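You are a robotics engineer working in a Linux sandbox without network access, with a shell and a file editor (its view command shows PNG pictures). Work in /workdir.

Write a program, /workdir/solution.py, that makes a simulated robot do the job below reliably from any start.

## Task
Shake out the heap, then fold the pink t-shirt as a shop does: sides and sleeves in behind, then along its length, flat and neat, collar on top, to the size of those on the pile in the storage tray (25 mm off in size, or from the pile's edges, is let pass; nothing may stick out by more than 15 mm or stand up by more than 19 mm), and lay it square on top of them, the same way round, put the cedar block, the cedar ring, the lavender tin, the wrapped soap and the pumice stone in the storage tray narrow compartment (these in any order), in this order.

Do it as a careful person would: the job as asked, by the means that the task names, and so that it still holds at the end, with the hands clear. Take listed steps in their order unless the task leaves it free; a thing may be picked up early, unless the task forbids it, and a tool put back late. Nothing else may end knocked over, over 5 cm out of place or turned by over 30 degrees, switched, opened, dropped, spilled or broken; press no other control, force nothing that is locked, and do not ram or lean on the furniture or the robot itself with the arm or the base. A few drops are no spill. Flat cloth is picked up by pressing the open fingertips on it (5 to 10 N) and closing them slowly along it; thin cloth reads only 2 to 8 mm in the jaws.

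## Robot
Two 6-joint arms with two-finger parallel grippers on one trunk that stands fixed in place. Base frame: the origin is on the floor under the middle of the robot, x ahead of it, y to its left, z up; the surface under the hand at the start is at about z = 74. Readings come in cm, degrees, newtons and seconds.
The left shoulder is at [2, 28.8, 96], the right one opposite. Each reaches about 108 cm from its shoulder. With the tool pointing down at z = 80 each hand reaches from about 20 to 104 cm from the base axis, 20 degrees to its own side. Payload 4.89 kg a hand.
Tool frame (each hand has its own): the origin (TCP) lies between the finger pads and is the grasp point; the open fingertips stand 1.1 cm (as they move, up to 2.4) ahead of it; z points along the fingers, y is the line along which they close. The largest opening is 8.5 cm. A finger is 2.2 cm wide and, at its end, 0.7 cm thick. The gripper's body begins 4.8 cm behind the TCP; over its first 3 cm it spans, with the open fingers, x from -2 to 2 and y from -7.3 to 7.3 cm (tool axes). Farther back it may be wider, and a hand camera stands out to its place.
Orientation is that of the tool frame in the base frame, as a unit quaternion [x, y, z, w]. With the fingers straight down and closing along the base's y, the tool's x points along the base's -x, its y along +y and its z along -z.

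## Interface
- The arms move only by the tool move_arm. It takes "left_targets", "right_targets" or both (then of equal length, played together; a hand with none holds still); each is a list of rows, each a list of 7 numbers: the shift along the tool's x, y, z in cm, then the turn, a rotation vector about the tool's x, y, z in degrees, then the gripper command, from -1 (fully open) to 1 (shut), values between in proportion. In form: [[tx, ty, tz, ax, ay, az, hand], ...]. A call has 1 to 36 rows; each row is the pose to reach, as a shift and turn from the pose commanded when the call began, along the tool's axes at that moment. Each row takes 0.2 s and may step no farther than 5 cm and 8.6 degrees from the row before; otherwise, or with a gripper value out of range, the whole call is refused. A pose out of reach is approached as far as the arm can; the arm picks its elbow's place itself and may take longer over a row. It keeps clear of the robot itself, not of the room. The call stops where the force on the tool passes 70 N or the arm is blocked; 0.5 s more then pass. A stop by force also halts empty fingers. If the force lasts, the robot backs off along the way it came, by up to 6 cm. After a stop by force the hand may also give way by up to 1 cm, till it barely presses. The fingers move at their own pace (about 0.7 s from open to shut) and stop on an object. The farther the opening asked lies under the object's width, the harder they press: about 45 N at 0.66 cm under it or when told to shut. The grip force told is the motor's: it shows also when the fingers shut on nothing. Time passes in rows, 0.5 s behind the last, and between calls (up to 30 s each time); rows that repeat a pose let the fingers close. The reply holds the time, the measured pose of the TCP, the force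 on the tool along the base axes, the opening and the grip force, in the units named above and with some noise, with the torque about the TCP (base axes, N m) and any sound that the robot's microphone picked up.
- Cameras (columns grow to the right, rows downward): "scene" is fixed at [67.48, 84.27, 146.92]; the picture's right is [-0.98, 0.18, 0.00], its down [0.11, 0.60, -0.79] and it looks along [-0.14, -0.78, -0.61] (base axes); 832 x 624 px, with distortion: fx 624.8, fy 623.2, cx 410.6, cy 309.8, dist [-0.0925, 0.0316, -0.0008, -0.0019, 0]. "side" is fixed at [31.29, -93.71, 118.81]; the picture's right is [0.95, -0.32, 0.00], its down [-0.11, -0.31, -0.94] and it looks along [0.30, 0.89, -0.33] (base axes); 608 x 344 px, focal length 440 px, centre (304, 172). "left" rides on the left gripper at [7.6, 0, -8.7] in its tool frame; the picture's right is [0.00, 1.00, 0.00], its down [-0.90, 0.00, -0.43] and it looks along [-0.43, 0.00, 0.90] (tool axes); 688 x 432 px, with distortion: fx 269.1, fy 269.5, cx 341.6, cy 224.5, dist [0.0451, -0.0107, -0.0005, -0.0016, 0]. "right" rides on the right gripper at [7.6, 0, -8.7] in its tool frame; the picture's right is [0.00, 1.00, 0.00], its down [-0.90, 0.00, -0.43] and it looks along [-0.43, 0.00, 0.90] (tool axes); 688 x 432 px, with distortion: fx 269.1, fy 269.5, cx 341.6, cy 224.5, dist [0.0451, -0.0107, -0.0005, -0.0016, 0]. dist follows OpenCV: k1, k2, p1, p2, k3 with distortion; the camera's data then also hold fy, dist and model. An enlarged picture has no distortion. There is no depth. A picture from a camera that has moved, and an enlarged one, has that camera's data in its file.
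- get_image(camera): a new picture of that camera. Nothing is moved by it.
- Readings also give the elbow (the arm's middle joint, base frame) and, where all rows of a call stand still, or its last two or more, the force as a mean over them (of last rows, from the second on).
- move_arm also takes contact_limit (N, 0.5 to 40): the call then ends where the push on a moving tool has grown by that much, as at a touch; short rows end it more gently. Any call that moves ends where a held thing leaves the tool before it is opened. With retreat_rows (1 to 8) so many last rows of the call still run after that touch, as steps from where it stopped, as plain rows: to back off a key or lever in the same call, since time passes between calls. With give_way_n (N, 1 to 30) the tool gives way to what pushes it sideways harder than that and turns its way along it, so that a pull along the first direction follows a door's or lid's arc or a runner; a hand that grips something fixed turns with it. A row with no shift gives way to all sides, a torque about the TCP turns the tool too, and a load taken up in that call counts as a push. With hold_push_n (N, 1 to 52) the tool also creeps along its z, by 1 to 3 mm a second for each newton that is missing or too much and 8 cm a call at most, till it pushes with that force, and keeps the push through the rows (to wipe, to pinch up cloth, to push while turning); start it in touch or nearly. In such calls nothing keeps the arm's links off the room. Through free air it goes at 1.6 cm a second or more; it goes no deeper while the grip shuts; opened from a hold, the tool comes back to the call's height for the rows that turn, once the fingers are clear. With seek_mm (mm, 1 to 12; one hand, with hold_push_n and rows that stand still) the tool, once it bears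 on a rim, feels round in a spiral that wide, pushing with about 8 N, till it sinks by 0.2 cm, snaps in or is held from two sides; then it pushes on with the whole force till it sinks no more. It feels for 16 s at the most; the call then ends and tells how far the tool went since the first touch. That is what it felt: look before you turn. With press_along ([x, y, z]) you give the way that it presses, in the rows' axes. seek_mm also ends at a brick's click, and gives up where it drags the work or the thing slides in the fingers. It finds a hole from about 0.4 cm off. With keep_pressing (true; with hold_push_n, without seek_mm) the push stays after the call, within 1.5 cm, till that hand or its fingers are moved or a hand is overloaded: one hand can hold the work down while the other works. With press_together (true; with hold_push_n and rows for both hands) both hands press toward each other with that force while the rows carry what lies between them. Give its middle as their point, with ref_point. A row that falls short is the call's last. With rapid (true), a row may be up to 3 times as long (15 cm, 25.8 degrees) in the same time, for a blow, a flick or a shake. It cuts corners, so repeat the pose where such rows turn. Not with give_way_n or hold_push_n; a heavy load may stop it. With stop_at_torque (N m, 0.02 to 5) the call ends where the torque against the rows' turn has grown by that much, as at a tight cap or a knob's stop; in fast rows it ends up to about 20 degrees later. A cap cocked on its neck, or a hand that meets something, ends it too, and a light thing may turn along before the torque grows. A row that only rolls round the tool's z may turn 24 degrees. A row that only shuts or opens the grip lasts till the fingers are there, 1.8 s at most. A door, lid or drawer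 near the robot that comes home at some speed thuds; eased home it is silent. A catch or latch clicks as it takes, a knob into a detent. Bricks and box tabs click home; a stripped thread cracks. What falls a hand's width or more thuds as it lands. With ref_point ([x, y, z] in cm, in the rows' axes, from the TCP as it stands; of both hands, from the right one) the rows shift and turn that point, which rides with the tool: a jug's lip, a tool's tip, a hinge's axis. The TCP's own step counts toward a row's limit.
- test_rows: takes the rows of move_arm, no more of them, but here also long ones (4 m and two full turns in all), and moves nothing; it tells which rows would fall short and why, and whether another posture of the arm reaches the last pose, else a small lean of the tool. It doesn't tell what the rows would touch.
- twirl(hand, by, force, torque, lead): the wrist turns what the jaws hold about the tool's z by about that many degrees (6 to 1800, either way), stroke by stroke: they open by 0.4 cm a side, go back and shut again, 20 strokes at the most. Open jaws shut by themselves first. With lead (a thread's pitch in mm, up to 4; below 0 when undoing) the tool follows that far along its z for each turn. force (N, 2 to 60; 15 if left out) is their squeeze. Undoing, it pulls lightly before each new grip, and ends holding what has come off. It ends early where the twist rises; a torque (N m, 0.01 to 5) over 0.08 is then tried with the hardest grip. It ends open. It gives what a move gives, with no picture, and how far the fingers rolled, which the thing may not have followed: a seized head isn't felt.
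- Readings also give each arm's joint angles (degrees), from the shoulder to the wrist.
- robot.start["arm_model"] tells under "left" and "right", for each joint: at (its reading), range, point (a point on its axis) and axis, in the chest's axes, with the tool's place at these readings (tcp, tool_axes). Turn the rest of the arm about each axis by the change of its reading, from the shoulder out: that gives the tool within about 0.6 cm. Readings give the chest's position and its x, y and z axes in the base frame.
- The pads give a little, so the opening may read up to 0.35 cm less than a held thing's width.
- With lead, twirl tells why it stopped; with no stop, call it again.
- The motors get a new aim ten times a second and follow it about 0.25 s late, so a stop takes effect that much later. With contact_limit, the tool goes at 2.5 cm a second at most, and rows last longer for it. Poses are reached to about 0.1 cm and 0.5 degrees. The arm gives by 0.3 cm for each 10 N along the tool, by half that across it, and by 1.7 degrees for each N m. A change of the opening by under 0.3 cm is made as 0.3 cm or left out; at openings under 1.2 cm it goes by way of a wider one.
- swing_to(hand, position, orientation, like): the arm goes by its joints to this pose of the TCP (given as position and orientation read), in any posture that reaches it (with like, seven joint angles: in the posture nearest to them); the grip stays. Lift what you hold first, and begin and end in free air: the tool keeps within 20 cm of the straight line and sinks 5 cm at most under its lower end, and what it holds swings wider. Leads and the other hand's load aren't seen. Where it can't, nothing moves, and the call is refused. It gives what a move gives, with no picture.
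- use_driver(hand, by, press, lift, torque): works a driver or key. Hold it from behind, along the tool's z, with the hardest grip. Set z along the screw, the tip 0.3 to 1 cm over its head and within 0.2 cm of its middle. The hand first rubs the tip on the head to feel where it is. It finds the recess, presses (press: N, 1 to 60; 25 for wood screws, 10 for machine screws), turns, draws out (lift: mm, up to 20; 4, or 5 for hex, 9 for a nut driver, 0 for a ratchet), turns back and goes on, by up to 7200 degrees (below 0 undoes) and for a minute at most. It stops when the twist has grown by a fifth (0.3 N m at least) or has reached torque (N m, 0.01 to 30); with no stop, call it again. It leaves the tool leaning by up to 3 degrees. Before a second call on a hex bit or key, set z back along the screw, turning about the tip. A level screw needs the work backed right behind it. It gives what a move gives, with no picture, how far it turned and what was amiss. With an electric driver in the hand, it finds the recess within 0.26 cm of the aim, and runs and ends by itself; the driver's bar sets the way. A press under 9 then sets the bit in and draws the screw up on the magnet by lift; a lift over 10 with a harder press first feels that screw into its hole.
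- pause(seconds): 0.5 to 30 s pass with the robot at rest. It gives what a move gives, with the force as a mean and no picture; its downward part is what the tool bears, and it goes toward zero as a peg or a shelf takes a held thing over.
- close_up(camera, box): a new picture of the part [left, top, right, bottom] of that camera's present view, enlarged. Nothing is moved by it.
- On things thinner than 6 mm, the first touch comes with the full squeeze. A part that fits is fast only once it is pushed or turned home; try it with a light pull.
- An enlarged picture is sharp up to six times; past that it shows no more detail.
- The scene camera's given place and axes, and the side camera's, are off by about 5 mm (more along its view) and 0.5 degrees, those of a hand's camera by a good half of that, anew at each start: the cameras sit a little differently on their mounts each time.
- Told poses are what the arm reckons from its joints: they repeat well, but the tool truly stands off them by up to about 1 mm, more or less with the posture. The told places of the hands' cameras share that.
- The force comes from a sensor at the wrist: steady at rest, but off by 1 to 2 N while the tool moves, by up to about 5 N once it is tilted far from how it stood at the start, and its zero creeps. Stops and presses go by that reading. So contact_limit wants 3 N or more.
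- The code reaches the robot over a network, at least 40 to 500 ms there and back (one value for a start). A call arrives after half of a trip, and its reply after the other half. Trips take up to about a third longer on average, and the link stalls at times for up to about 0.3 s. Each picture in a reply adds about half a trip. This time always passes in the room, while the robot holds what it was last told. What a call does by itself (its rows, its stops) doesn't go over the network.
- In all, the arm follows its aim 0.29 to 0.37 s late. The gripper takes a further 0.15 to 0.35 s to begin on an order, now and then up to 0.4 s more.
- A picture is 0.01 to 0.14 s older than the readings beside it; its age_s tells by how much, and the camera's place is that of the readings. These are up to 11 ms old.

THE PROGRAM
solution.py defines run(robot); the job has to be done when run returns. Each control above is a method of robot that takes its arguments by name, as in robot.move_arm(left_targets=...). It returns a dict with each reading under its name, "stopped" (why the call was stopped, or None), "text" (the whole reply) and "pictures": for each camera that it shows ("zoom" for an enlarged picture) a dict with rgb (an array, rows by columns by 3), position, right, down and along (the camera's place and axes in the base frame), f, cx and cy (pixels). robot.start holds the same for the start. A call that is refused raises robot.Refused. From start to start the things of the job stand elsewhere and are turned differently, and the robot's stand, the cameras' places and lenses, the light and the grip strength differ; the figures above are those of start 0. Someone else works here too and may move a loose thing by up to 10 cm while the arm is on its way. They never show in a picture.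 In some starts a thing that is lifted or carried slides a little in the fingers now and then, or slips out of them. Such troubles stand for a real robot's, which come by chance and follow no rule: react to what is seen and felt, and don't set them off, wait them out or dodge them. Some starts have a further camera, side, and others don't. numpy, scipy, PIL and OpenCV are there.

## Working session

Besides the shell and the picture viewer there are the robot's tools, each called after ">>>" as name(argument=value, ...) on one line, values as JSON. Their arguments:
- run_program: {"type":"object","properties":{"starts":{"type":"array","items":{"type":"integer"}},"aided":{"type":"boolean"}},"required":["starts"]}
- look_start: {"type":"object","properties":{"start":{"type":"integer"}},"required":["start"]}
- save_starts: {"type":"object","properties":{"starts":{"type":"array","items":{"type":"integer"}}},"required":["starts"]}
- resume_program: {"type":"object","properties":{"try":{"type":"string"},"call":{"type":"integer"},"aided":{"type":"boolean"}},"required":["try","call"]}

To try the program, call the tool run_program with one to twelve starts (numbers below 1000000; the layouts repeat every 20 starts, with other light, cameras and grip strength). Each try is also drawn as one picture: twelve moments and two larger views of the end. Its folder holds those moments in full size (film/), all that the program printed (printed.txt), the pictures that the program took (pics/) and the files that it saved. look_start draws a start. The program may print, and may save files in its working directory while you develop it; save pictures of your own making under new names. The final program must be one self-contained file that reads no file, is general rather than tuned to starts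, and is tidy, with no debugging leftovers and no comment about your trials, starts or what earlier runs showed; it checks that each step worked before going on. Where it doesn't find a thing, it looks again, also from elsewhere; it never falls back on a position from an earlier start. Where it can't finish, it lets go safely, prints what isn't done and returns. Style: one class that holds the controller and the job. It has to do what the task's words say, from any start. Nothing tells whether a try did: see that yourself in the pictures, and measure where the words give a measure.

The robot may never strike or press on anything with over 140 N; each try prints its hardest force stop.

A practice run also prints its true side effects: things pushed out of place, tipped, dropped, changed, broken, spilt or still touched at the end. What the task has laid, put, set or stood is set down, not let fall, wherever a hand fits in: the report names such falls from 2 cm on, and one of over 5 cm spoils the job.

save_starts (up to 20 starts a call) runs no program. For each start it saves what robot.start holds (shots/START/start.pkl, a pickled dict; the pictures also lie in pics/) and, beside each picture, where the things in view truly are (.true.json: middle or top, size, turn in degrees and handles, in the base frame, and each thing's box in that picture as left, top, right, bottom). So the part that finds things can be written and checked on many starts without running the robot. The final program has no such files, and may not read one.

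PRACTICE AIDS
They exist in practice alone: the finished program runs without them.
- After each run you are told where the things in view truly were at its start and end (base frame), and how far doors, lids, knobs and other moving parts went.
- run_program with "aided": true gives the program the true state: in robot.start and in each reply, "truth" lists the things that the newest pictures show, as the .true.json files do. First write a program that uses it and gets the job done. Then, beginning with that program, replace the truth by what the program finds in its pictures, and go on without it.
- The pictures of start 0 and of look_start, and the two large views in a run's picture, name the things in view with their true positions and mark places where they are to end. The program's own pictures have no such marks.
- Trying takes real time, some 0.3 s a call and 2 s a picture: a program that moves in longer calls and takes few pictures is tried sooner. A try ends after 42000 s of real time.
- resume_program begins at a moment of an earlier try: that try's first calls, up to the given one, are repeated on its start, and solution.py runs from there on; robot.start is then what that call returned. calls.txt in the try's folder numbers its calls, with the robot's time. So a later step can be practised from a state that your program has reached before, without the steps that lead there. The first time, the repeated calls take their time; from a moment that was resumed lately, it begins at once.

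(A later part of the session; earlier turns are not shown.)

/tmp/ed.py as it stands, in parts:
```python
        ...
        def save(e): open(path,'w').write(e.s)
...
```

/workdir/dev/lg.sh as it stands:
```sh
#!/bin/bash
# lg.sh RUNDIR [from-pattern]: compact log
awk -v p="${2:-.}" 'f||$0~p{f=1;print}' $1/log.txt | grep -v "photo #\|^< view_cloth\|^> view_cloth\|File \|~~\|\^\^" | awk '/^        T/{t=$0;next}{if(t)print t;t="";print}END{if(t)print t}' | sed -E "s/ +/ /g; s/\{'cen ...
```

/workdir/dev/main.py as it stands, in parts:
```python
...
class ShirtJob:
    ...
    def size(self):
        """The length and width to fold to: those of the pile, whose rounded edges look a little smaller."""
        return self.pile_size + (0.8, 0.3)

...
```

View /workdir/dev/o.png

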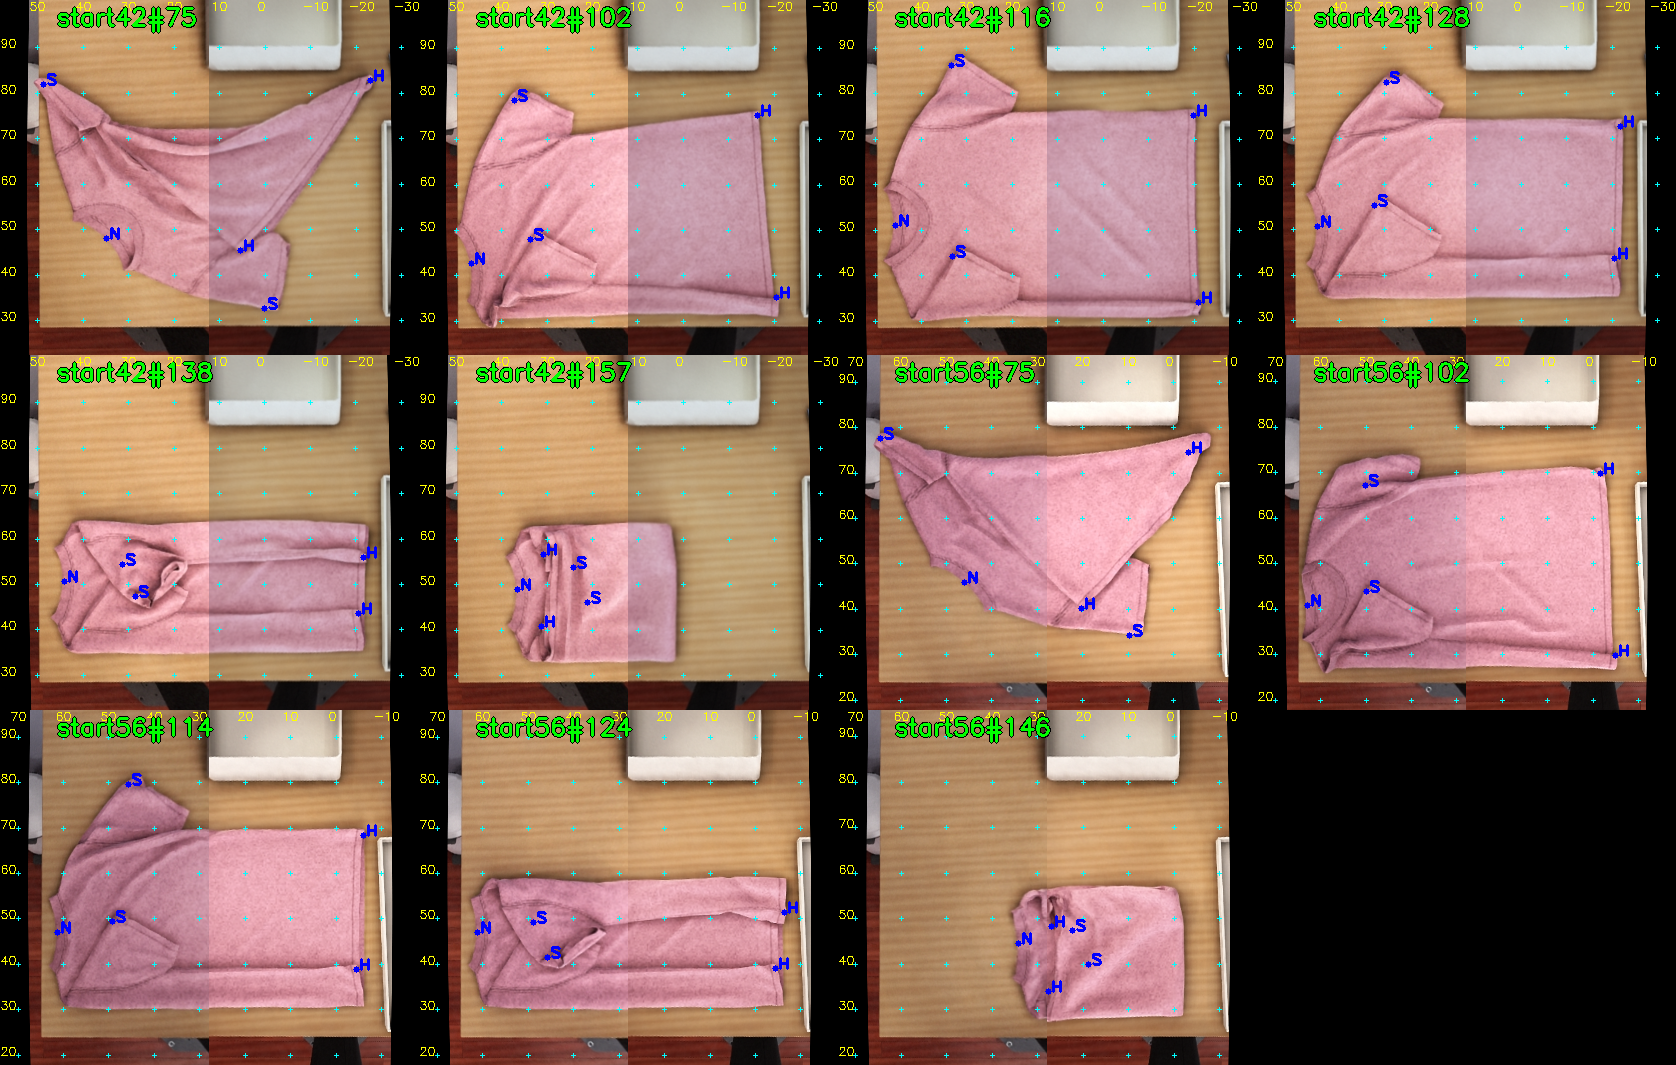

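```bash
cd /workdir; for s in 42 56; do echo == $s; dev/lg.sh runs/015_start$s "> lay_on_pile" | sed -n 1,40p | cut -c1-215; done; ls runs/015_start42/pics | grep png | tr '\n' ' ' | cut -c1000-
```

```text
== 42
> lay_on_pile ([48.3 20.1 91.0] [37.0 30.2] <(352, 390)> <(352, 390, 2)>) 
> end_of ([48.3 20.1 91.0] <(17079, 2)> 1) 
< end_of ([48.0 36.8 91.0] 11.7) 
 9793s c327.2 #162 n12 | l [59.8 32.1 92.0 0.9 -12.1 0.2] F[-0.9 -0.4 0.1] w8.48 g0 | r [36.2 31.6 91.9 1.0 0.3 0.0] F[-0.6 0.3 0.2] w8.52 g0 
> pinch ({left:[59.8 33.7 74.4 1.0 -11.9 -4.6] right:[36.4 33.3 74.4 1.0 0.1 -4.6]} 8.0 0.8 {left:[59.8 30.2 74.4 1.0 -11.8 -11.5] right:[36.4 29.8 74.4 1.0 0.2 -11.5]}) 
 9826s c329.4 #163 n7 | l [59.8 33.6 73.8 1.0 -11.9 -4.9] F[0.0 -0.4 0.4] w8.01 g0 | r [36.4 33.3 73.7 1.1 -0.2 -4.6] F[-0.9 0.0 1.4] w8.04 g0 
 T ([56.7 30.8 75.3] [40.7 31.4 76.3] [53.8 24.3 74.8] [46.1 21.2 75.6] [49.0 36.6 74.2]) top_z: 78.3, lies_open: 0.3}
 9934s c332.8 #164 n13 {hold_push_n:9} | l [59.7 30.2 74.6 0.8 -11.8 -11.0] F[0.1 2.7 7.7] w2.04 g4 | r [36.4 29.9 74.6 1.0 0.2 -11.5] F[-0.4 2.5 6.3] w1.96 g3 
 T ([56.3 30.1 75.2] [40.5 30.1 76.5] [53.7 24.2 74.8] [46.0 21.2 75.6] [48.8 32.8 76.0]) top_z: 78.3, lies_open: 0.26}
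 10042s c335.2 #165 n1 | l [59.8 30.2 74.7 0.8 -11.8 -11.6] F[1.5 0.6 9.2] w0.71 g28 | r [36.5 29.8 74.7 1.0 0.7 -11.6] F[-0.6 0.7 9.5] w0.8 g38 
 T ([56.3 29.8 75.3] [40.5 29.7 76.7] [53.6 24.2 74.9] [46.0 21.2 75.6] [48.8 32.3 76.1]) top_z: 78.3, lies_open: 0.26}
 10131s c337.3 #166 n7 | l [59.6 33.7 73.4 1.3 -11.9 -4.4] F[0.6 0.4 2.6] w8.07 g1 
 T ([56.1 30.5 75.3] [40.4 29.7 76.6] [53.6 24.4 75.0] [46.0 21.2 75.6] [47.8 33.6 74.7]) top_z: 78.3, lies_open: 0.27}
 10285s c340.9 #168 n13 {hold_push_n:9} | l [59.8 30.3 74.5 0.8 -11.9 -11.3] e0.5 F[0.0 1.5 4.7] w1.96 g3 
 T ([56.0 29.9 75.3] [40.5 29.7 76.6] [53.6 24.2 75.0] [46.0 21.2 75.6] [48.4 32.5 76.1]) top_z: 78.3, lies_open: 0.26}
 10376s c342.8 #170 n1 | l [59.8 30.1 74.6 0.7 -11.7 -11.6] F[-0.3 -2.6 7.5] w0.77 g28 
 T ([56.0 29.6 75.4] [40.5 29.7 76.6] [53.6 24.2 75.0] [46.0 21.2 75.6] [48.5 32.2 76.0]) top_z: 78.3, lies_open: 0.26}
 10478s c345.1 #172 n7 | l [59.7 33.8 73.4 1.2 -12.1 -4.6] F[0.2 -0.2 1.0] w8.07 g0 
 T ([56.0 30.3 75.4] [40.5 29.7 76.6] [53.7 24.4 75.0] [46.0 21.2 75.6] [47.7 33.7 74.6]) top_z: 78.3, lies_open: 0.27}
 10670s c348.7 #174 n13 {hold_push_n:9} | l [59.7 30.2 74.5 0.9 -11.6 -11.4] e0.6 F[-0.1 1.1 4.8] w1.92 g2 
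 T ([55.8 29.7 75.4] [40.4 29.7 76.6] [53.6 24.2 75.1] [46.0 21.2 75.6] [48.2 32.9 75.9]) top_z: 78.3, lies_open: 0.26}
 10755s c350.4 #176 n1 | l [59.7 30.1 74.6 0.8 -11.6 -11.5] F[0.3 -2.4 6.7] w0.71 g26 
 T ([55.8 29.6 75.4] [40.4 29.7 76.6] [53.7 24.2 75.0] [46.0 21.2 75.6] [48.2 32.8 76.0]) top_z: 78.3, lies_open: 0.26}
 11017s c358.4 #178 n35 | l [34.2 -40.6 109.8 91.6 -15.2 -20.0] e0.5 F[0.6 -0.7 -1.0] w0.53 g40 | r [34.7 -64.6 109.7 91.3 -0.4 0.2] e0.6 F[-1.0 0.4 -0.6] w0.71 g35 
 T ([35.8 -44.8 108.7] [35.7 -60.2 110.8] [35.0 -48.1 100.1] [35.5 -53.6 96.7] [33.2 -52.1 112.1]) top_z: 112.9, lies_open: 0.07}
 11185s c362.5 #180 n16 | l [61.8 -39.5 80.4 92.2 1.2 -25.6] F[-1.4 -1.2 2.0] w0.53 g39 | r [62.9 -63.6 80.4 92.2 -24.7 -1.1] F[-1.7 0.6 0.7] w0.71 g35 
 T ([62.6 -44.3 80.1] [64.2 -59.1 80.8] [53.8 -47.6 79.4] [50.2 -52.8 79.5] [61.4 -51.1 83.1]) top_z: 84.3, lies_open: 0.25}
 variant 2
> release ({left:1 right:-1} 4.0) 
 11290s c365.3 #182 n6 | l [61.6 -37.3 91.9 92.6 14.9 -14.3] F[0.8 0.2 -0.2] w4.0 g0 | r [65.0 -63.5 92.0 92.3 -24.9 -0.4] F[-1.2 0.2 0.3] w4.0 g0 
 T ([62.7 -44.2 79.5] [64.8 -58.9 79.1] [53.8 -47.6 79.4] [50.2 -52.8 79.6] [66.9 -50.5 78.6]) top_z: 83.5, lies_open: 0.27}
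> smooth_collar ([34.5 -52.5 181.9] 37.0 12.0 2.3) 
 11371s c371.6 #187 n24 | l [72.1 -39.3 90.4 91.5 47.8 -19.4] F[1.0 0.8 -0.1] w0.0 g32 | r [72.9 -63.3 90.4 91.7 29.9 1.2] F[-0.4 0.3 -0.3] w0.0 g32 
 T ([62.7 -44.2 79.5] [64.8 -58.8 79.1] [53.8 -47.6 79.4] [50.2 -52.8 79.5] [67.0 -50.6 78.6]) top_z: 83.5, lies_open: 0.27}
> smooth_collar ([34.5 -52.5 181.9] 37.0 12.7 1.3 -10) 
 11496s c377.4 #192 n22 | l [72.1 -38.6 90.4 92.0 33.8 -23.0] F[1.2 0.1 -0.3] w0.0 g32 | r [72.9 -64.0 90.4 91.7 10.1 0.2] F[-0.2 0.3 -0.2] w0.0 g32 
 T ([62.7 -44.2 79.5] [65.0 -58.7 79.1] [56.9 -47.9 80.2] [51.0 -52.9 79.6] [67.6 -49.9 79.0]) top_z: 85.9, lies_open: 0.25}
 11532s c382.3 #197 n17 | l [48.1 57.2 115.6 -90.1 0.1 -0.6] F[0.9 0.0 -0.9] w0.0 g32 
 11538s c384.3 #198 n6 | r [53.0 -51.3 113.7 90.1 0.0 -9.6] F[-0.5 0.0 0.1] w8.52 g0 
 11546s c386.0 #201 n3 | r [53.0 -41.3 113.7 90.1 -0.2 -9.6] F[-0.7 -0.6 0.5] w8.52 g0 
== 56
> lay_on_pile ([42.7 16.7 91.3] [37.6 28.9] <(352, 385)> <(352, 385, 2)>) 
> end_of ([42.7 16.7 91.3] <(16650, 2)> 1) 
< end_of ([42.1 33.8 91.3] 11.5) 
 10175s c346.5 #151 n10 | l [53.8 29.1 92.0 1.3 -11.9 -0.0] F[-0.1 -0.9 0.2] w8.51 g0 | r [30.6 28.4 91.9 1.7 0.2 0.0] F[-0.2 0.3 -0.2] w8.51 g0 
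> pinch ({left:[53.7 30.8 74.4 1.3 -11.9 -4.6] right:[30.6 30.2 74.4 1.3 0.1 -4.6]} 8.0 0.8 {left:[53.8 27.3 74.4 1.3 -11.7 -11.5] right:[30.7 26.7 74.4 1.3 0.3 -11.5]}) 
 10200s c348.9 #152 n7 | l [53.7 30.8 73.7 1.3 -11.9 -4.6] F[-0.8 -0.6 0.9] w8.05 g0 | r [30.7 30.2 73.8 1.3 0.2 -4.8] F[-0.2 -0.1 0.6] w7.99 g0 
 T ([48.4 27.0 76.0] [34.3 27.7 75.6] [47.5 22.3 74.5] [40.0 18.9 75.4] [44.5 34.3 74.4]) top_z: 80.1, lies_open: 0.29}
 10303s c352.5 #153 n13 {hold_push_n:9} | l [53.6 27.3 74.4 1.6 -11.5 -11.3] e0.6 F[-0.1 2.2 5.6] w2.0 g2 | r [30.7 26.8 74.4 1.4 0.4 -11.4] e0.6 F[0.0 1.9 6.8] w2.0 g1 
 T ([48.3 26.6 75.8] [34.0 26.7 76.0] [47.5 22.1 74.5] [39.9 18.8 75.4] [44.4 30.3 74.7]) top_z: 80.1, lies_open: 0.26}
 10418s c355.5 #154 n1 | l [53.7 27.2 74.5 1.3 -11.4 -11.6] F[0.5 -0.1 6.3] w0.68 g29 | r [30.7 26.7 74.6 1.3 0.2 -11.5] F[0.6 -2.1 12.6] w0.76 g24 
 T ([48.3 26.5 76.1] [33.8 26.6 76.5] [47.5 22.1 74.5] [39.9 18.9 75.4] [44.5 29.4 74.5]) top_z: 80.1, lies_open: 0.25}
 10504s c357.9 #155 n7 | l [53.6 30.8 73.6 1.5 -12.1 -4.4] F[-0.7 -0.4 0.8] w8.08 g0 | r [30.6 30.3 73.3 1.3 0.1 -4.6] F[-0.5 0.3 1.7] w8.05 g0 
 T ([48.2 26.9 75.7] [33.9 27.4 75.9] [47.5 22.1 74.5] [39.9 18.7 75.4] [44.0 31.8 74.3]) top_z: 80.0, lies_open: 0.27}
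 10636s c361.6 #156 n13 {hold_push_n:9} | l [53.6 27.3 74.4 1.2 -11.8 -10.9] e0.6 F[-1.0 1.2 3.9] w1.96 g1 | r [30.7 26.7 74.4 1.3 0.2 -11.2] e0.6 F[-0.1 1.7 5.6] w2.0 g0 
 T ([48.2 26.6 75.8] [33.8 26.5 75.9] [47.4 22.0 74.5] [39.9 18.6 75.4] [43.9 30.4 74.7]) top_z: 80.0, lies_open: 0.26}
 10843s c367.5 #157 n1 | l [53.7 27.2 74.5 1.0 -11.7 -11.5] F[-0.7 -0.3 5.5] w0.72 g21 | r [30.7 26.7 74.5 1.3 0.4 -11.5] F[-0.3 -1.5 8.2] w0.59 g23 
 T ([48.3 26.7 75.9] [33.7 26.6 76.1] [47.4 22.1 74.5] [39.9 18.6 75.4] [44.0 29.8 74.6]) top_z: 80.0, lies_open: 0.25}
 10901s c370.0 #158 n7 | l [53.6 30.8 73.6 1.6 -12.1 -4.5] F[-0.8 -0.3 0.9] w8.05 g0 | r [30.6 30.2 73.4 1.3 0.0 -4.4] F[-0.2 0.0 1.3] w8.08 g1 
 T ([48.2 26.9 75.8] [33.9 27.3 75.6] [47.4 22.1 74.5] [39.9 18.7 75.4] [43.8 32.0 74.2]) top_z: 80.0, lies_open: 0.27}
 10991s c373.5 #159 n13 {hold_push_n:9} | l [53.6 27.2 74.4 1.3 -11.5 -11.3] e0.6 F[-1.3 2.3 4.0] w2.0 g1 | r [30.7 26.7 74.4 1.3 0.2 -11.4] e0.6 F[0.1 2.1 6.0] w1.96 g0 
 T ([48.1 26.7 75.7] [33.7 26.4 75.7] [47.3 22.0 74.5] [39.8 18.6 75.4] [43.9 30.9 74.7]) top_z: 80.0, lies_open: 0.26}
 11069s c375.7 #160 n1 | l [53.6 27.2 74.4 1.3 -11.5 -11.7] F[-0.2 -0.2 4.5] w0.68 g23 | r [30.7 26.7 74.5 1.3 0.6 -11.7] F[0.0 -0.9 7.6] w0.65 g22 
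 T ([48.1 26.6 75.9] [33.4 26.4 75.6] [47.3 22.0 74.5] [39.8 18.6 75.4] [43.8 29.9 74.7]) top_z: 80.0, lies_open: 0.25}
 11577s c384.0 #161 n36 | l [28.4 -25.3 110.7 93.1 -18.2 -5.7] F[-1.1 -0.9 -0.6] w0.52 g40 | r [30.0 -48.9 110.6 93.0 -8.2 9.2] e0.6 F[-0.3 -0.1 -1.3] w0.52 g40 
 T ([40.3 -46.7 78.6] [32.2 -47.6 109.8] [39.1 -42.9 98.3] [32.4 -22.6 93.5] [27.0 -35.7 111.9]) top_z: 113.9, lies_open: 0.11}
 11730s c388.7 #163 n16 | l [56.9 -23.6 80.3 93.5 -23.4 -3.0] F[-2.2 -1.6 0.4] w0.52 g40 | r [58.3 -47.0 80.4 93.3 -25.0 -1.4] F[-2.1 -1.1 1.8] w0.52 g40 
 T ([41.1 -46.7 78.5] [58.5 -44.6 78.6] [45.3 -45.0 78.8] [45.2 -27.6 78.5] [55.9 -34.1 81.9]) top_z: 84.9, lies_open: 0.23}
 variant 0
> release ({left:1 right:-1} 4.0) 
 11851s c392.1 #165 n6 | l [58.9 -23.4 92.0 93.3 -14.9 -5.7] F[-1.1 -0.6 0.0] w4.03 g0 | r [60.5 -47.0 92.0 93.7 -24.8 -0.3] F[-1.1 -1.6 1.5] w4.03 g0 
 T ([41.1 -46.7 78.5] [58.5 -44.4 78.6] [45.3 -45.0 78.8] [45.1 -27.6 78.5] [62.8 -34.2 79.4]) top_z: 84.8, lies_open: 0.25}
> smooth_collar ([29.1 -37.0 183.2] 37.6 11.8 1.7) 
 11998s c400.2 #170 n25 | l [67.0 -23.0 90.4 93.3 30.7 1.5] F[2.5 1.2 -0.3] w0.0 g28 | r [68.2 -46.6 90.4 92.9 29.6 1.6] F[0.5 1.2 -1.8] w0.0 g32 
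 T ([41.1 -46.7 78.5] [58.6 -44.4 78.6] [45.3 -45.0 78.8] [46.3 -27.7 78.5] [63.1 -34.2 78.6]) top_z: 84.9, lies_open: 0.25}
> smooth_collar ([29.1 -37.0 183.2] 37.6 12.5 1.3 -10) 
 12129s c407.7 #175 n21 | l [66.9 -22.3 90.4 93.1 10.5 0.4] F[0.3 0.2 0.4] w0.0 g29 | r [68.3 -47.3 90.4 93.3 10.0 0.5] F[-0.4 0.3 -0.8] w0.0 g32 
 T ([41.1 -46.7 78.5] [59.3 -45.0 78.6] [47.1 -43.6 78.5] [46.3 -27.7 78.5] [64.2 -32.9 78.6]) top_z: 86.6, lies_open: 0.25}
 12158s c414.4 #180 n18 | l [47.7 72.8 116.2 -89.9 0.1 0.1] F[-0.3 0.0 0.5] w0.0 g29 
 12163s c416.7 #181 n6 | r [47.9 -35.3 113.7 89.9 0.2 -9.6] F[-0.2 -0.1 0.9] w8.51 g0 
 12171s c419.3 #184 n3 | r [47.8 -25.2 113.7 89.9 0.1 -9.7] F[0.1 -0.9 1.0] w8.51 g0 
ene.png 167_scene.png 169_scene.png 170_right.png 172_scene.png 175_left.png 176_right.png 177_scene.png 179_right.png 185_scene.png 187_scene.png 189_scene.png 191_scene.png 193_scene.png 195_scene.png 197_scene.png 199_scene.png 201_left.png 202_right.png 203_scene.png 204_side.png 206_left.png 207_right.png 208_scene.png 209_side.png 211_left.png 212_right.png 213_scene.png 214_side.png 217_right.png 218_zoom.png 220_right.png 221_zoom.png 222_scene.png 223_side.png 225_right.png 227_right.png 229_right.png 234_right.png 236_right.png 245_right.png 247_right.png 256_right.png 258_right.png 260_right.png 269_right.png 271_right.png 273_right.png 278_right.png 281_right.png 289_right.png 291_right.png 294_right.png 296_right.png 298_right.png 306_right.png 309_left.png 318_left.png 
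```

```bash
cd /workdir; cat > dev/show.py <<'E'
"""python3 dev/show.py COLS WIDTH pic[:l,t,r,b] ... -> dev/o.png"""
import sys
from PIL import Image, ImageDraw
c,w=int(sys.argv[1]),int(sys.argv[2]); ims=[]
for a in sys.argv[3:]:
    p,*b=a.split(':'); i=Image.open(p).convert('RGB')
    if b: i=i.crop(tuple(map(int,b[0].split(','))))
    i=i.resize((w,round(i.size[1]*w/i.size[0])),Image.LANCZOS); ImageDraw.Draw(i).text((3,3),p.split('/')[-3][4:]+' '+p.split('/')[-1][:-4],fill=(0,255,0)); ims.append(i)
h=max(i.size[1] for i in ims); o=Image.new('RGB',(c*w,h*((len(ims)+c-1)//c)))
for k,i in enumerate(ims): o.paste(i,(k%c*w,k//c*h))
o.save('/workdir/dev/o.png')
E
P=runs/015_start42/pics; Q=runs/015_start56/pics; ls $Q | grep png | tr '\n' ' ' | cut -c950-1500; echo; python3 dev/show.py 3 560 $P/201_left.png $P/202_right.png $P/203_scene.png:250,130,590,350 $P/206_left.png $P/207_right.png $P/208_scene.png:250,130,590,350 $P/218_zoom.png $P/212_right.png $P/222_scene.png:250,130,590,350
```

```text
ng 157_right.png 159_scene.png 162_left.png 163_right.png 164_scene.png 166_right.png 180_scene.png 182_scene.png 184_left.png 185_right.png 186_scene.png 187_side.png 189_left.png 190_right.png 191_scene.png 192_side.png 194_left.png 195_right.png 196_scene.png 197_side.png 200_right.png 201_zoom.png 203_right.png 204_zoom.png 205_scene.png 206_side.png 208_right.png 210_right.png 212_right.png 221_right.png 223_right.png 225_right.png 234_right.png 236_right.png 238_right.png 247_right.png 249_right.png 251_right.png 260_right.png 262_right.pn
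```

View /workdir/dev/o.png

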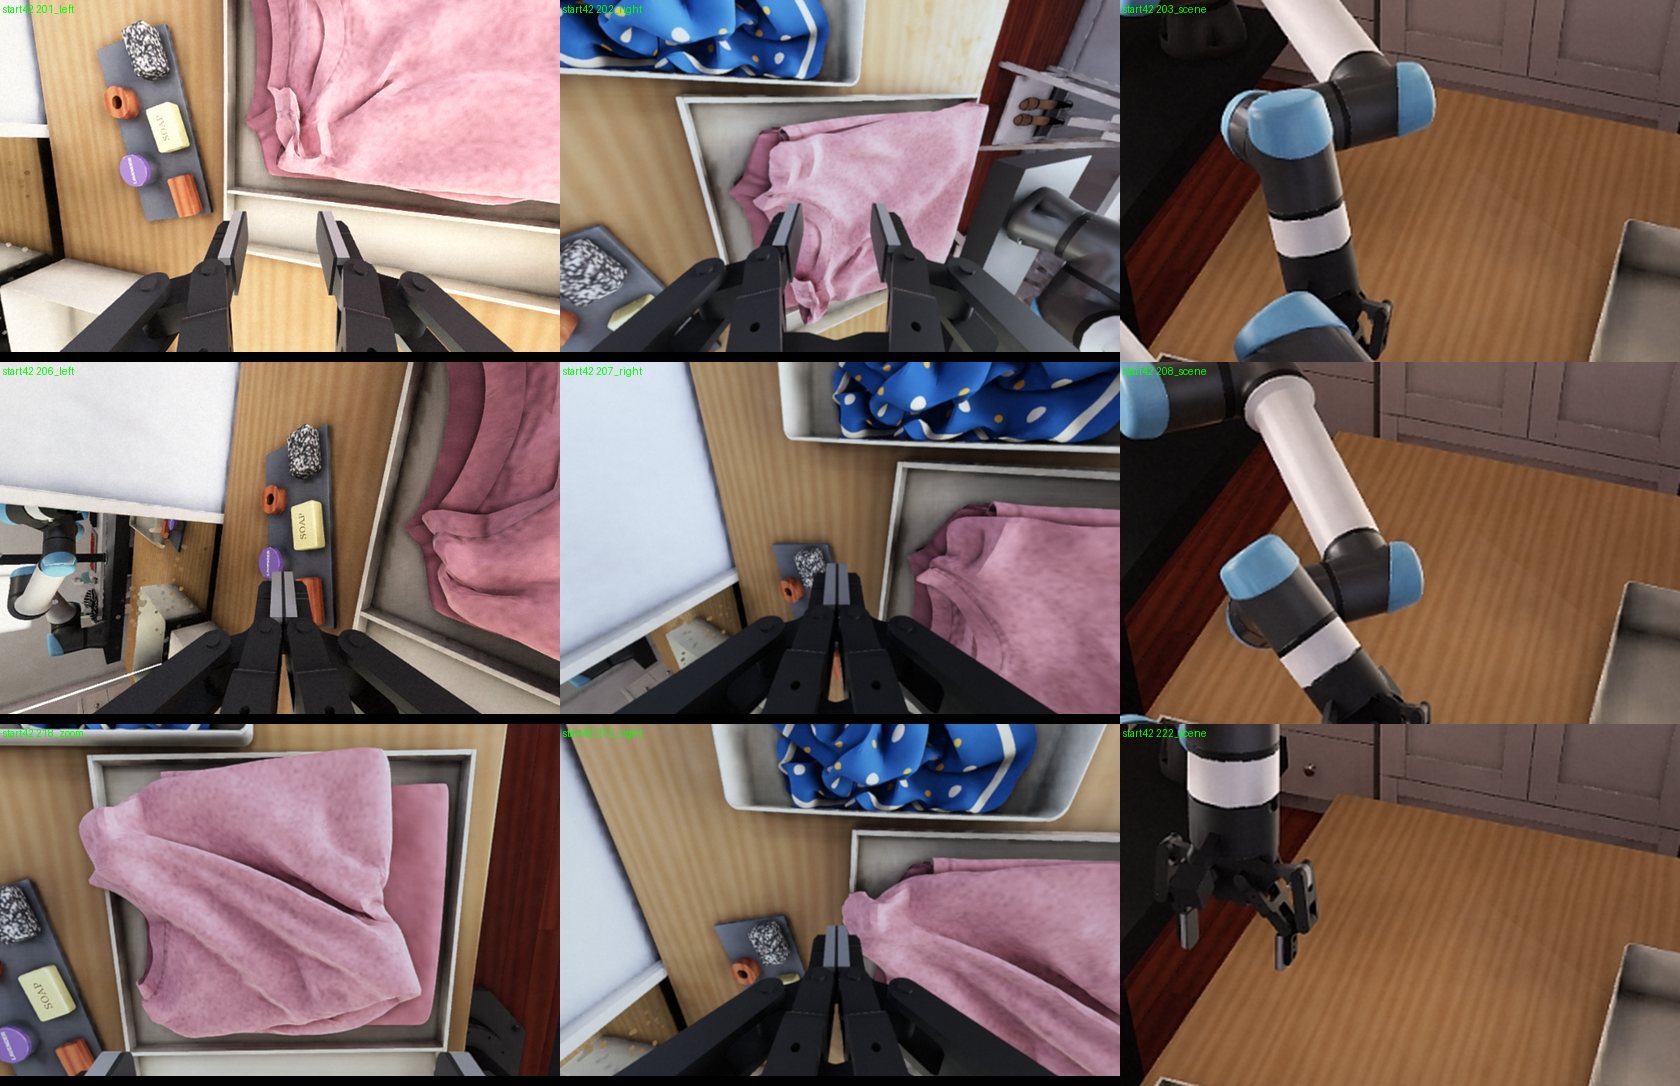

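```bash
cd /workdir; P=runs/015_start42/pics; Q=runs/015_start56/pics; python3 dev/show.py 3 560 $Q/184_left.png $Q/185_right.png $Q/187_side.png $Q/189_left.png $Q/190_right.png $Q/201_zoom.png $Q/180_scene.png $P/197_scene.png $P/204_side.png
```

```text
(no output)
```

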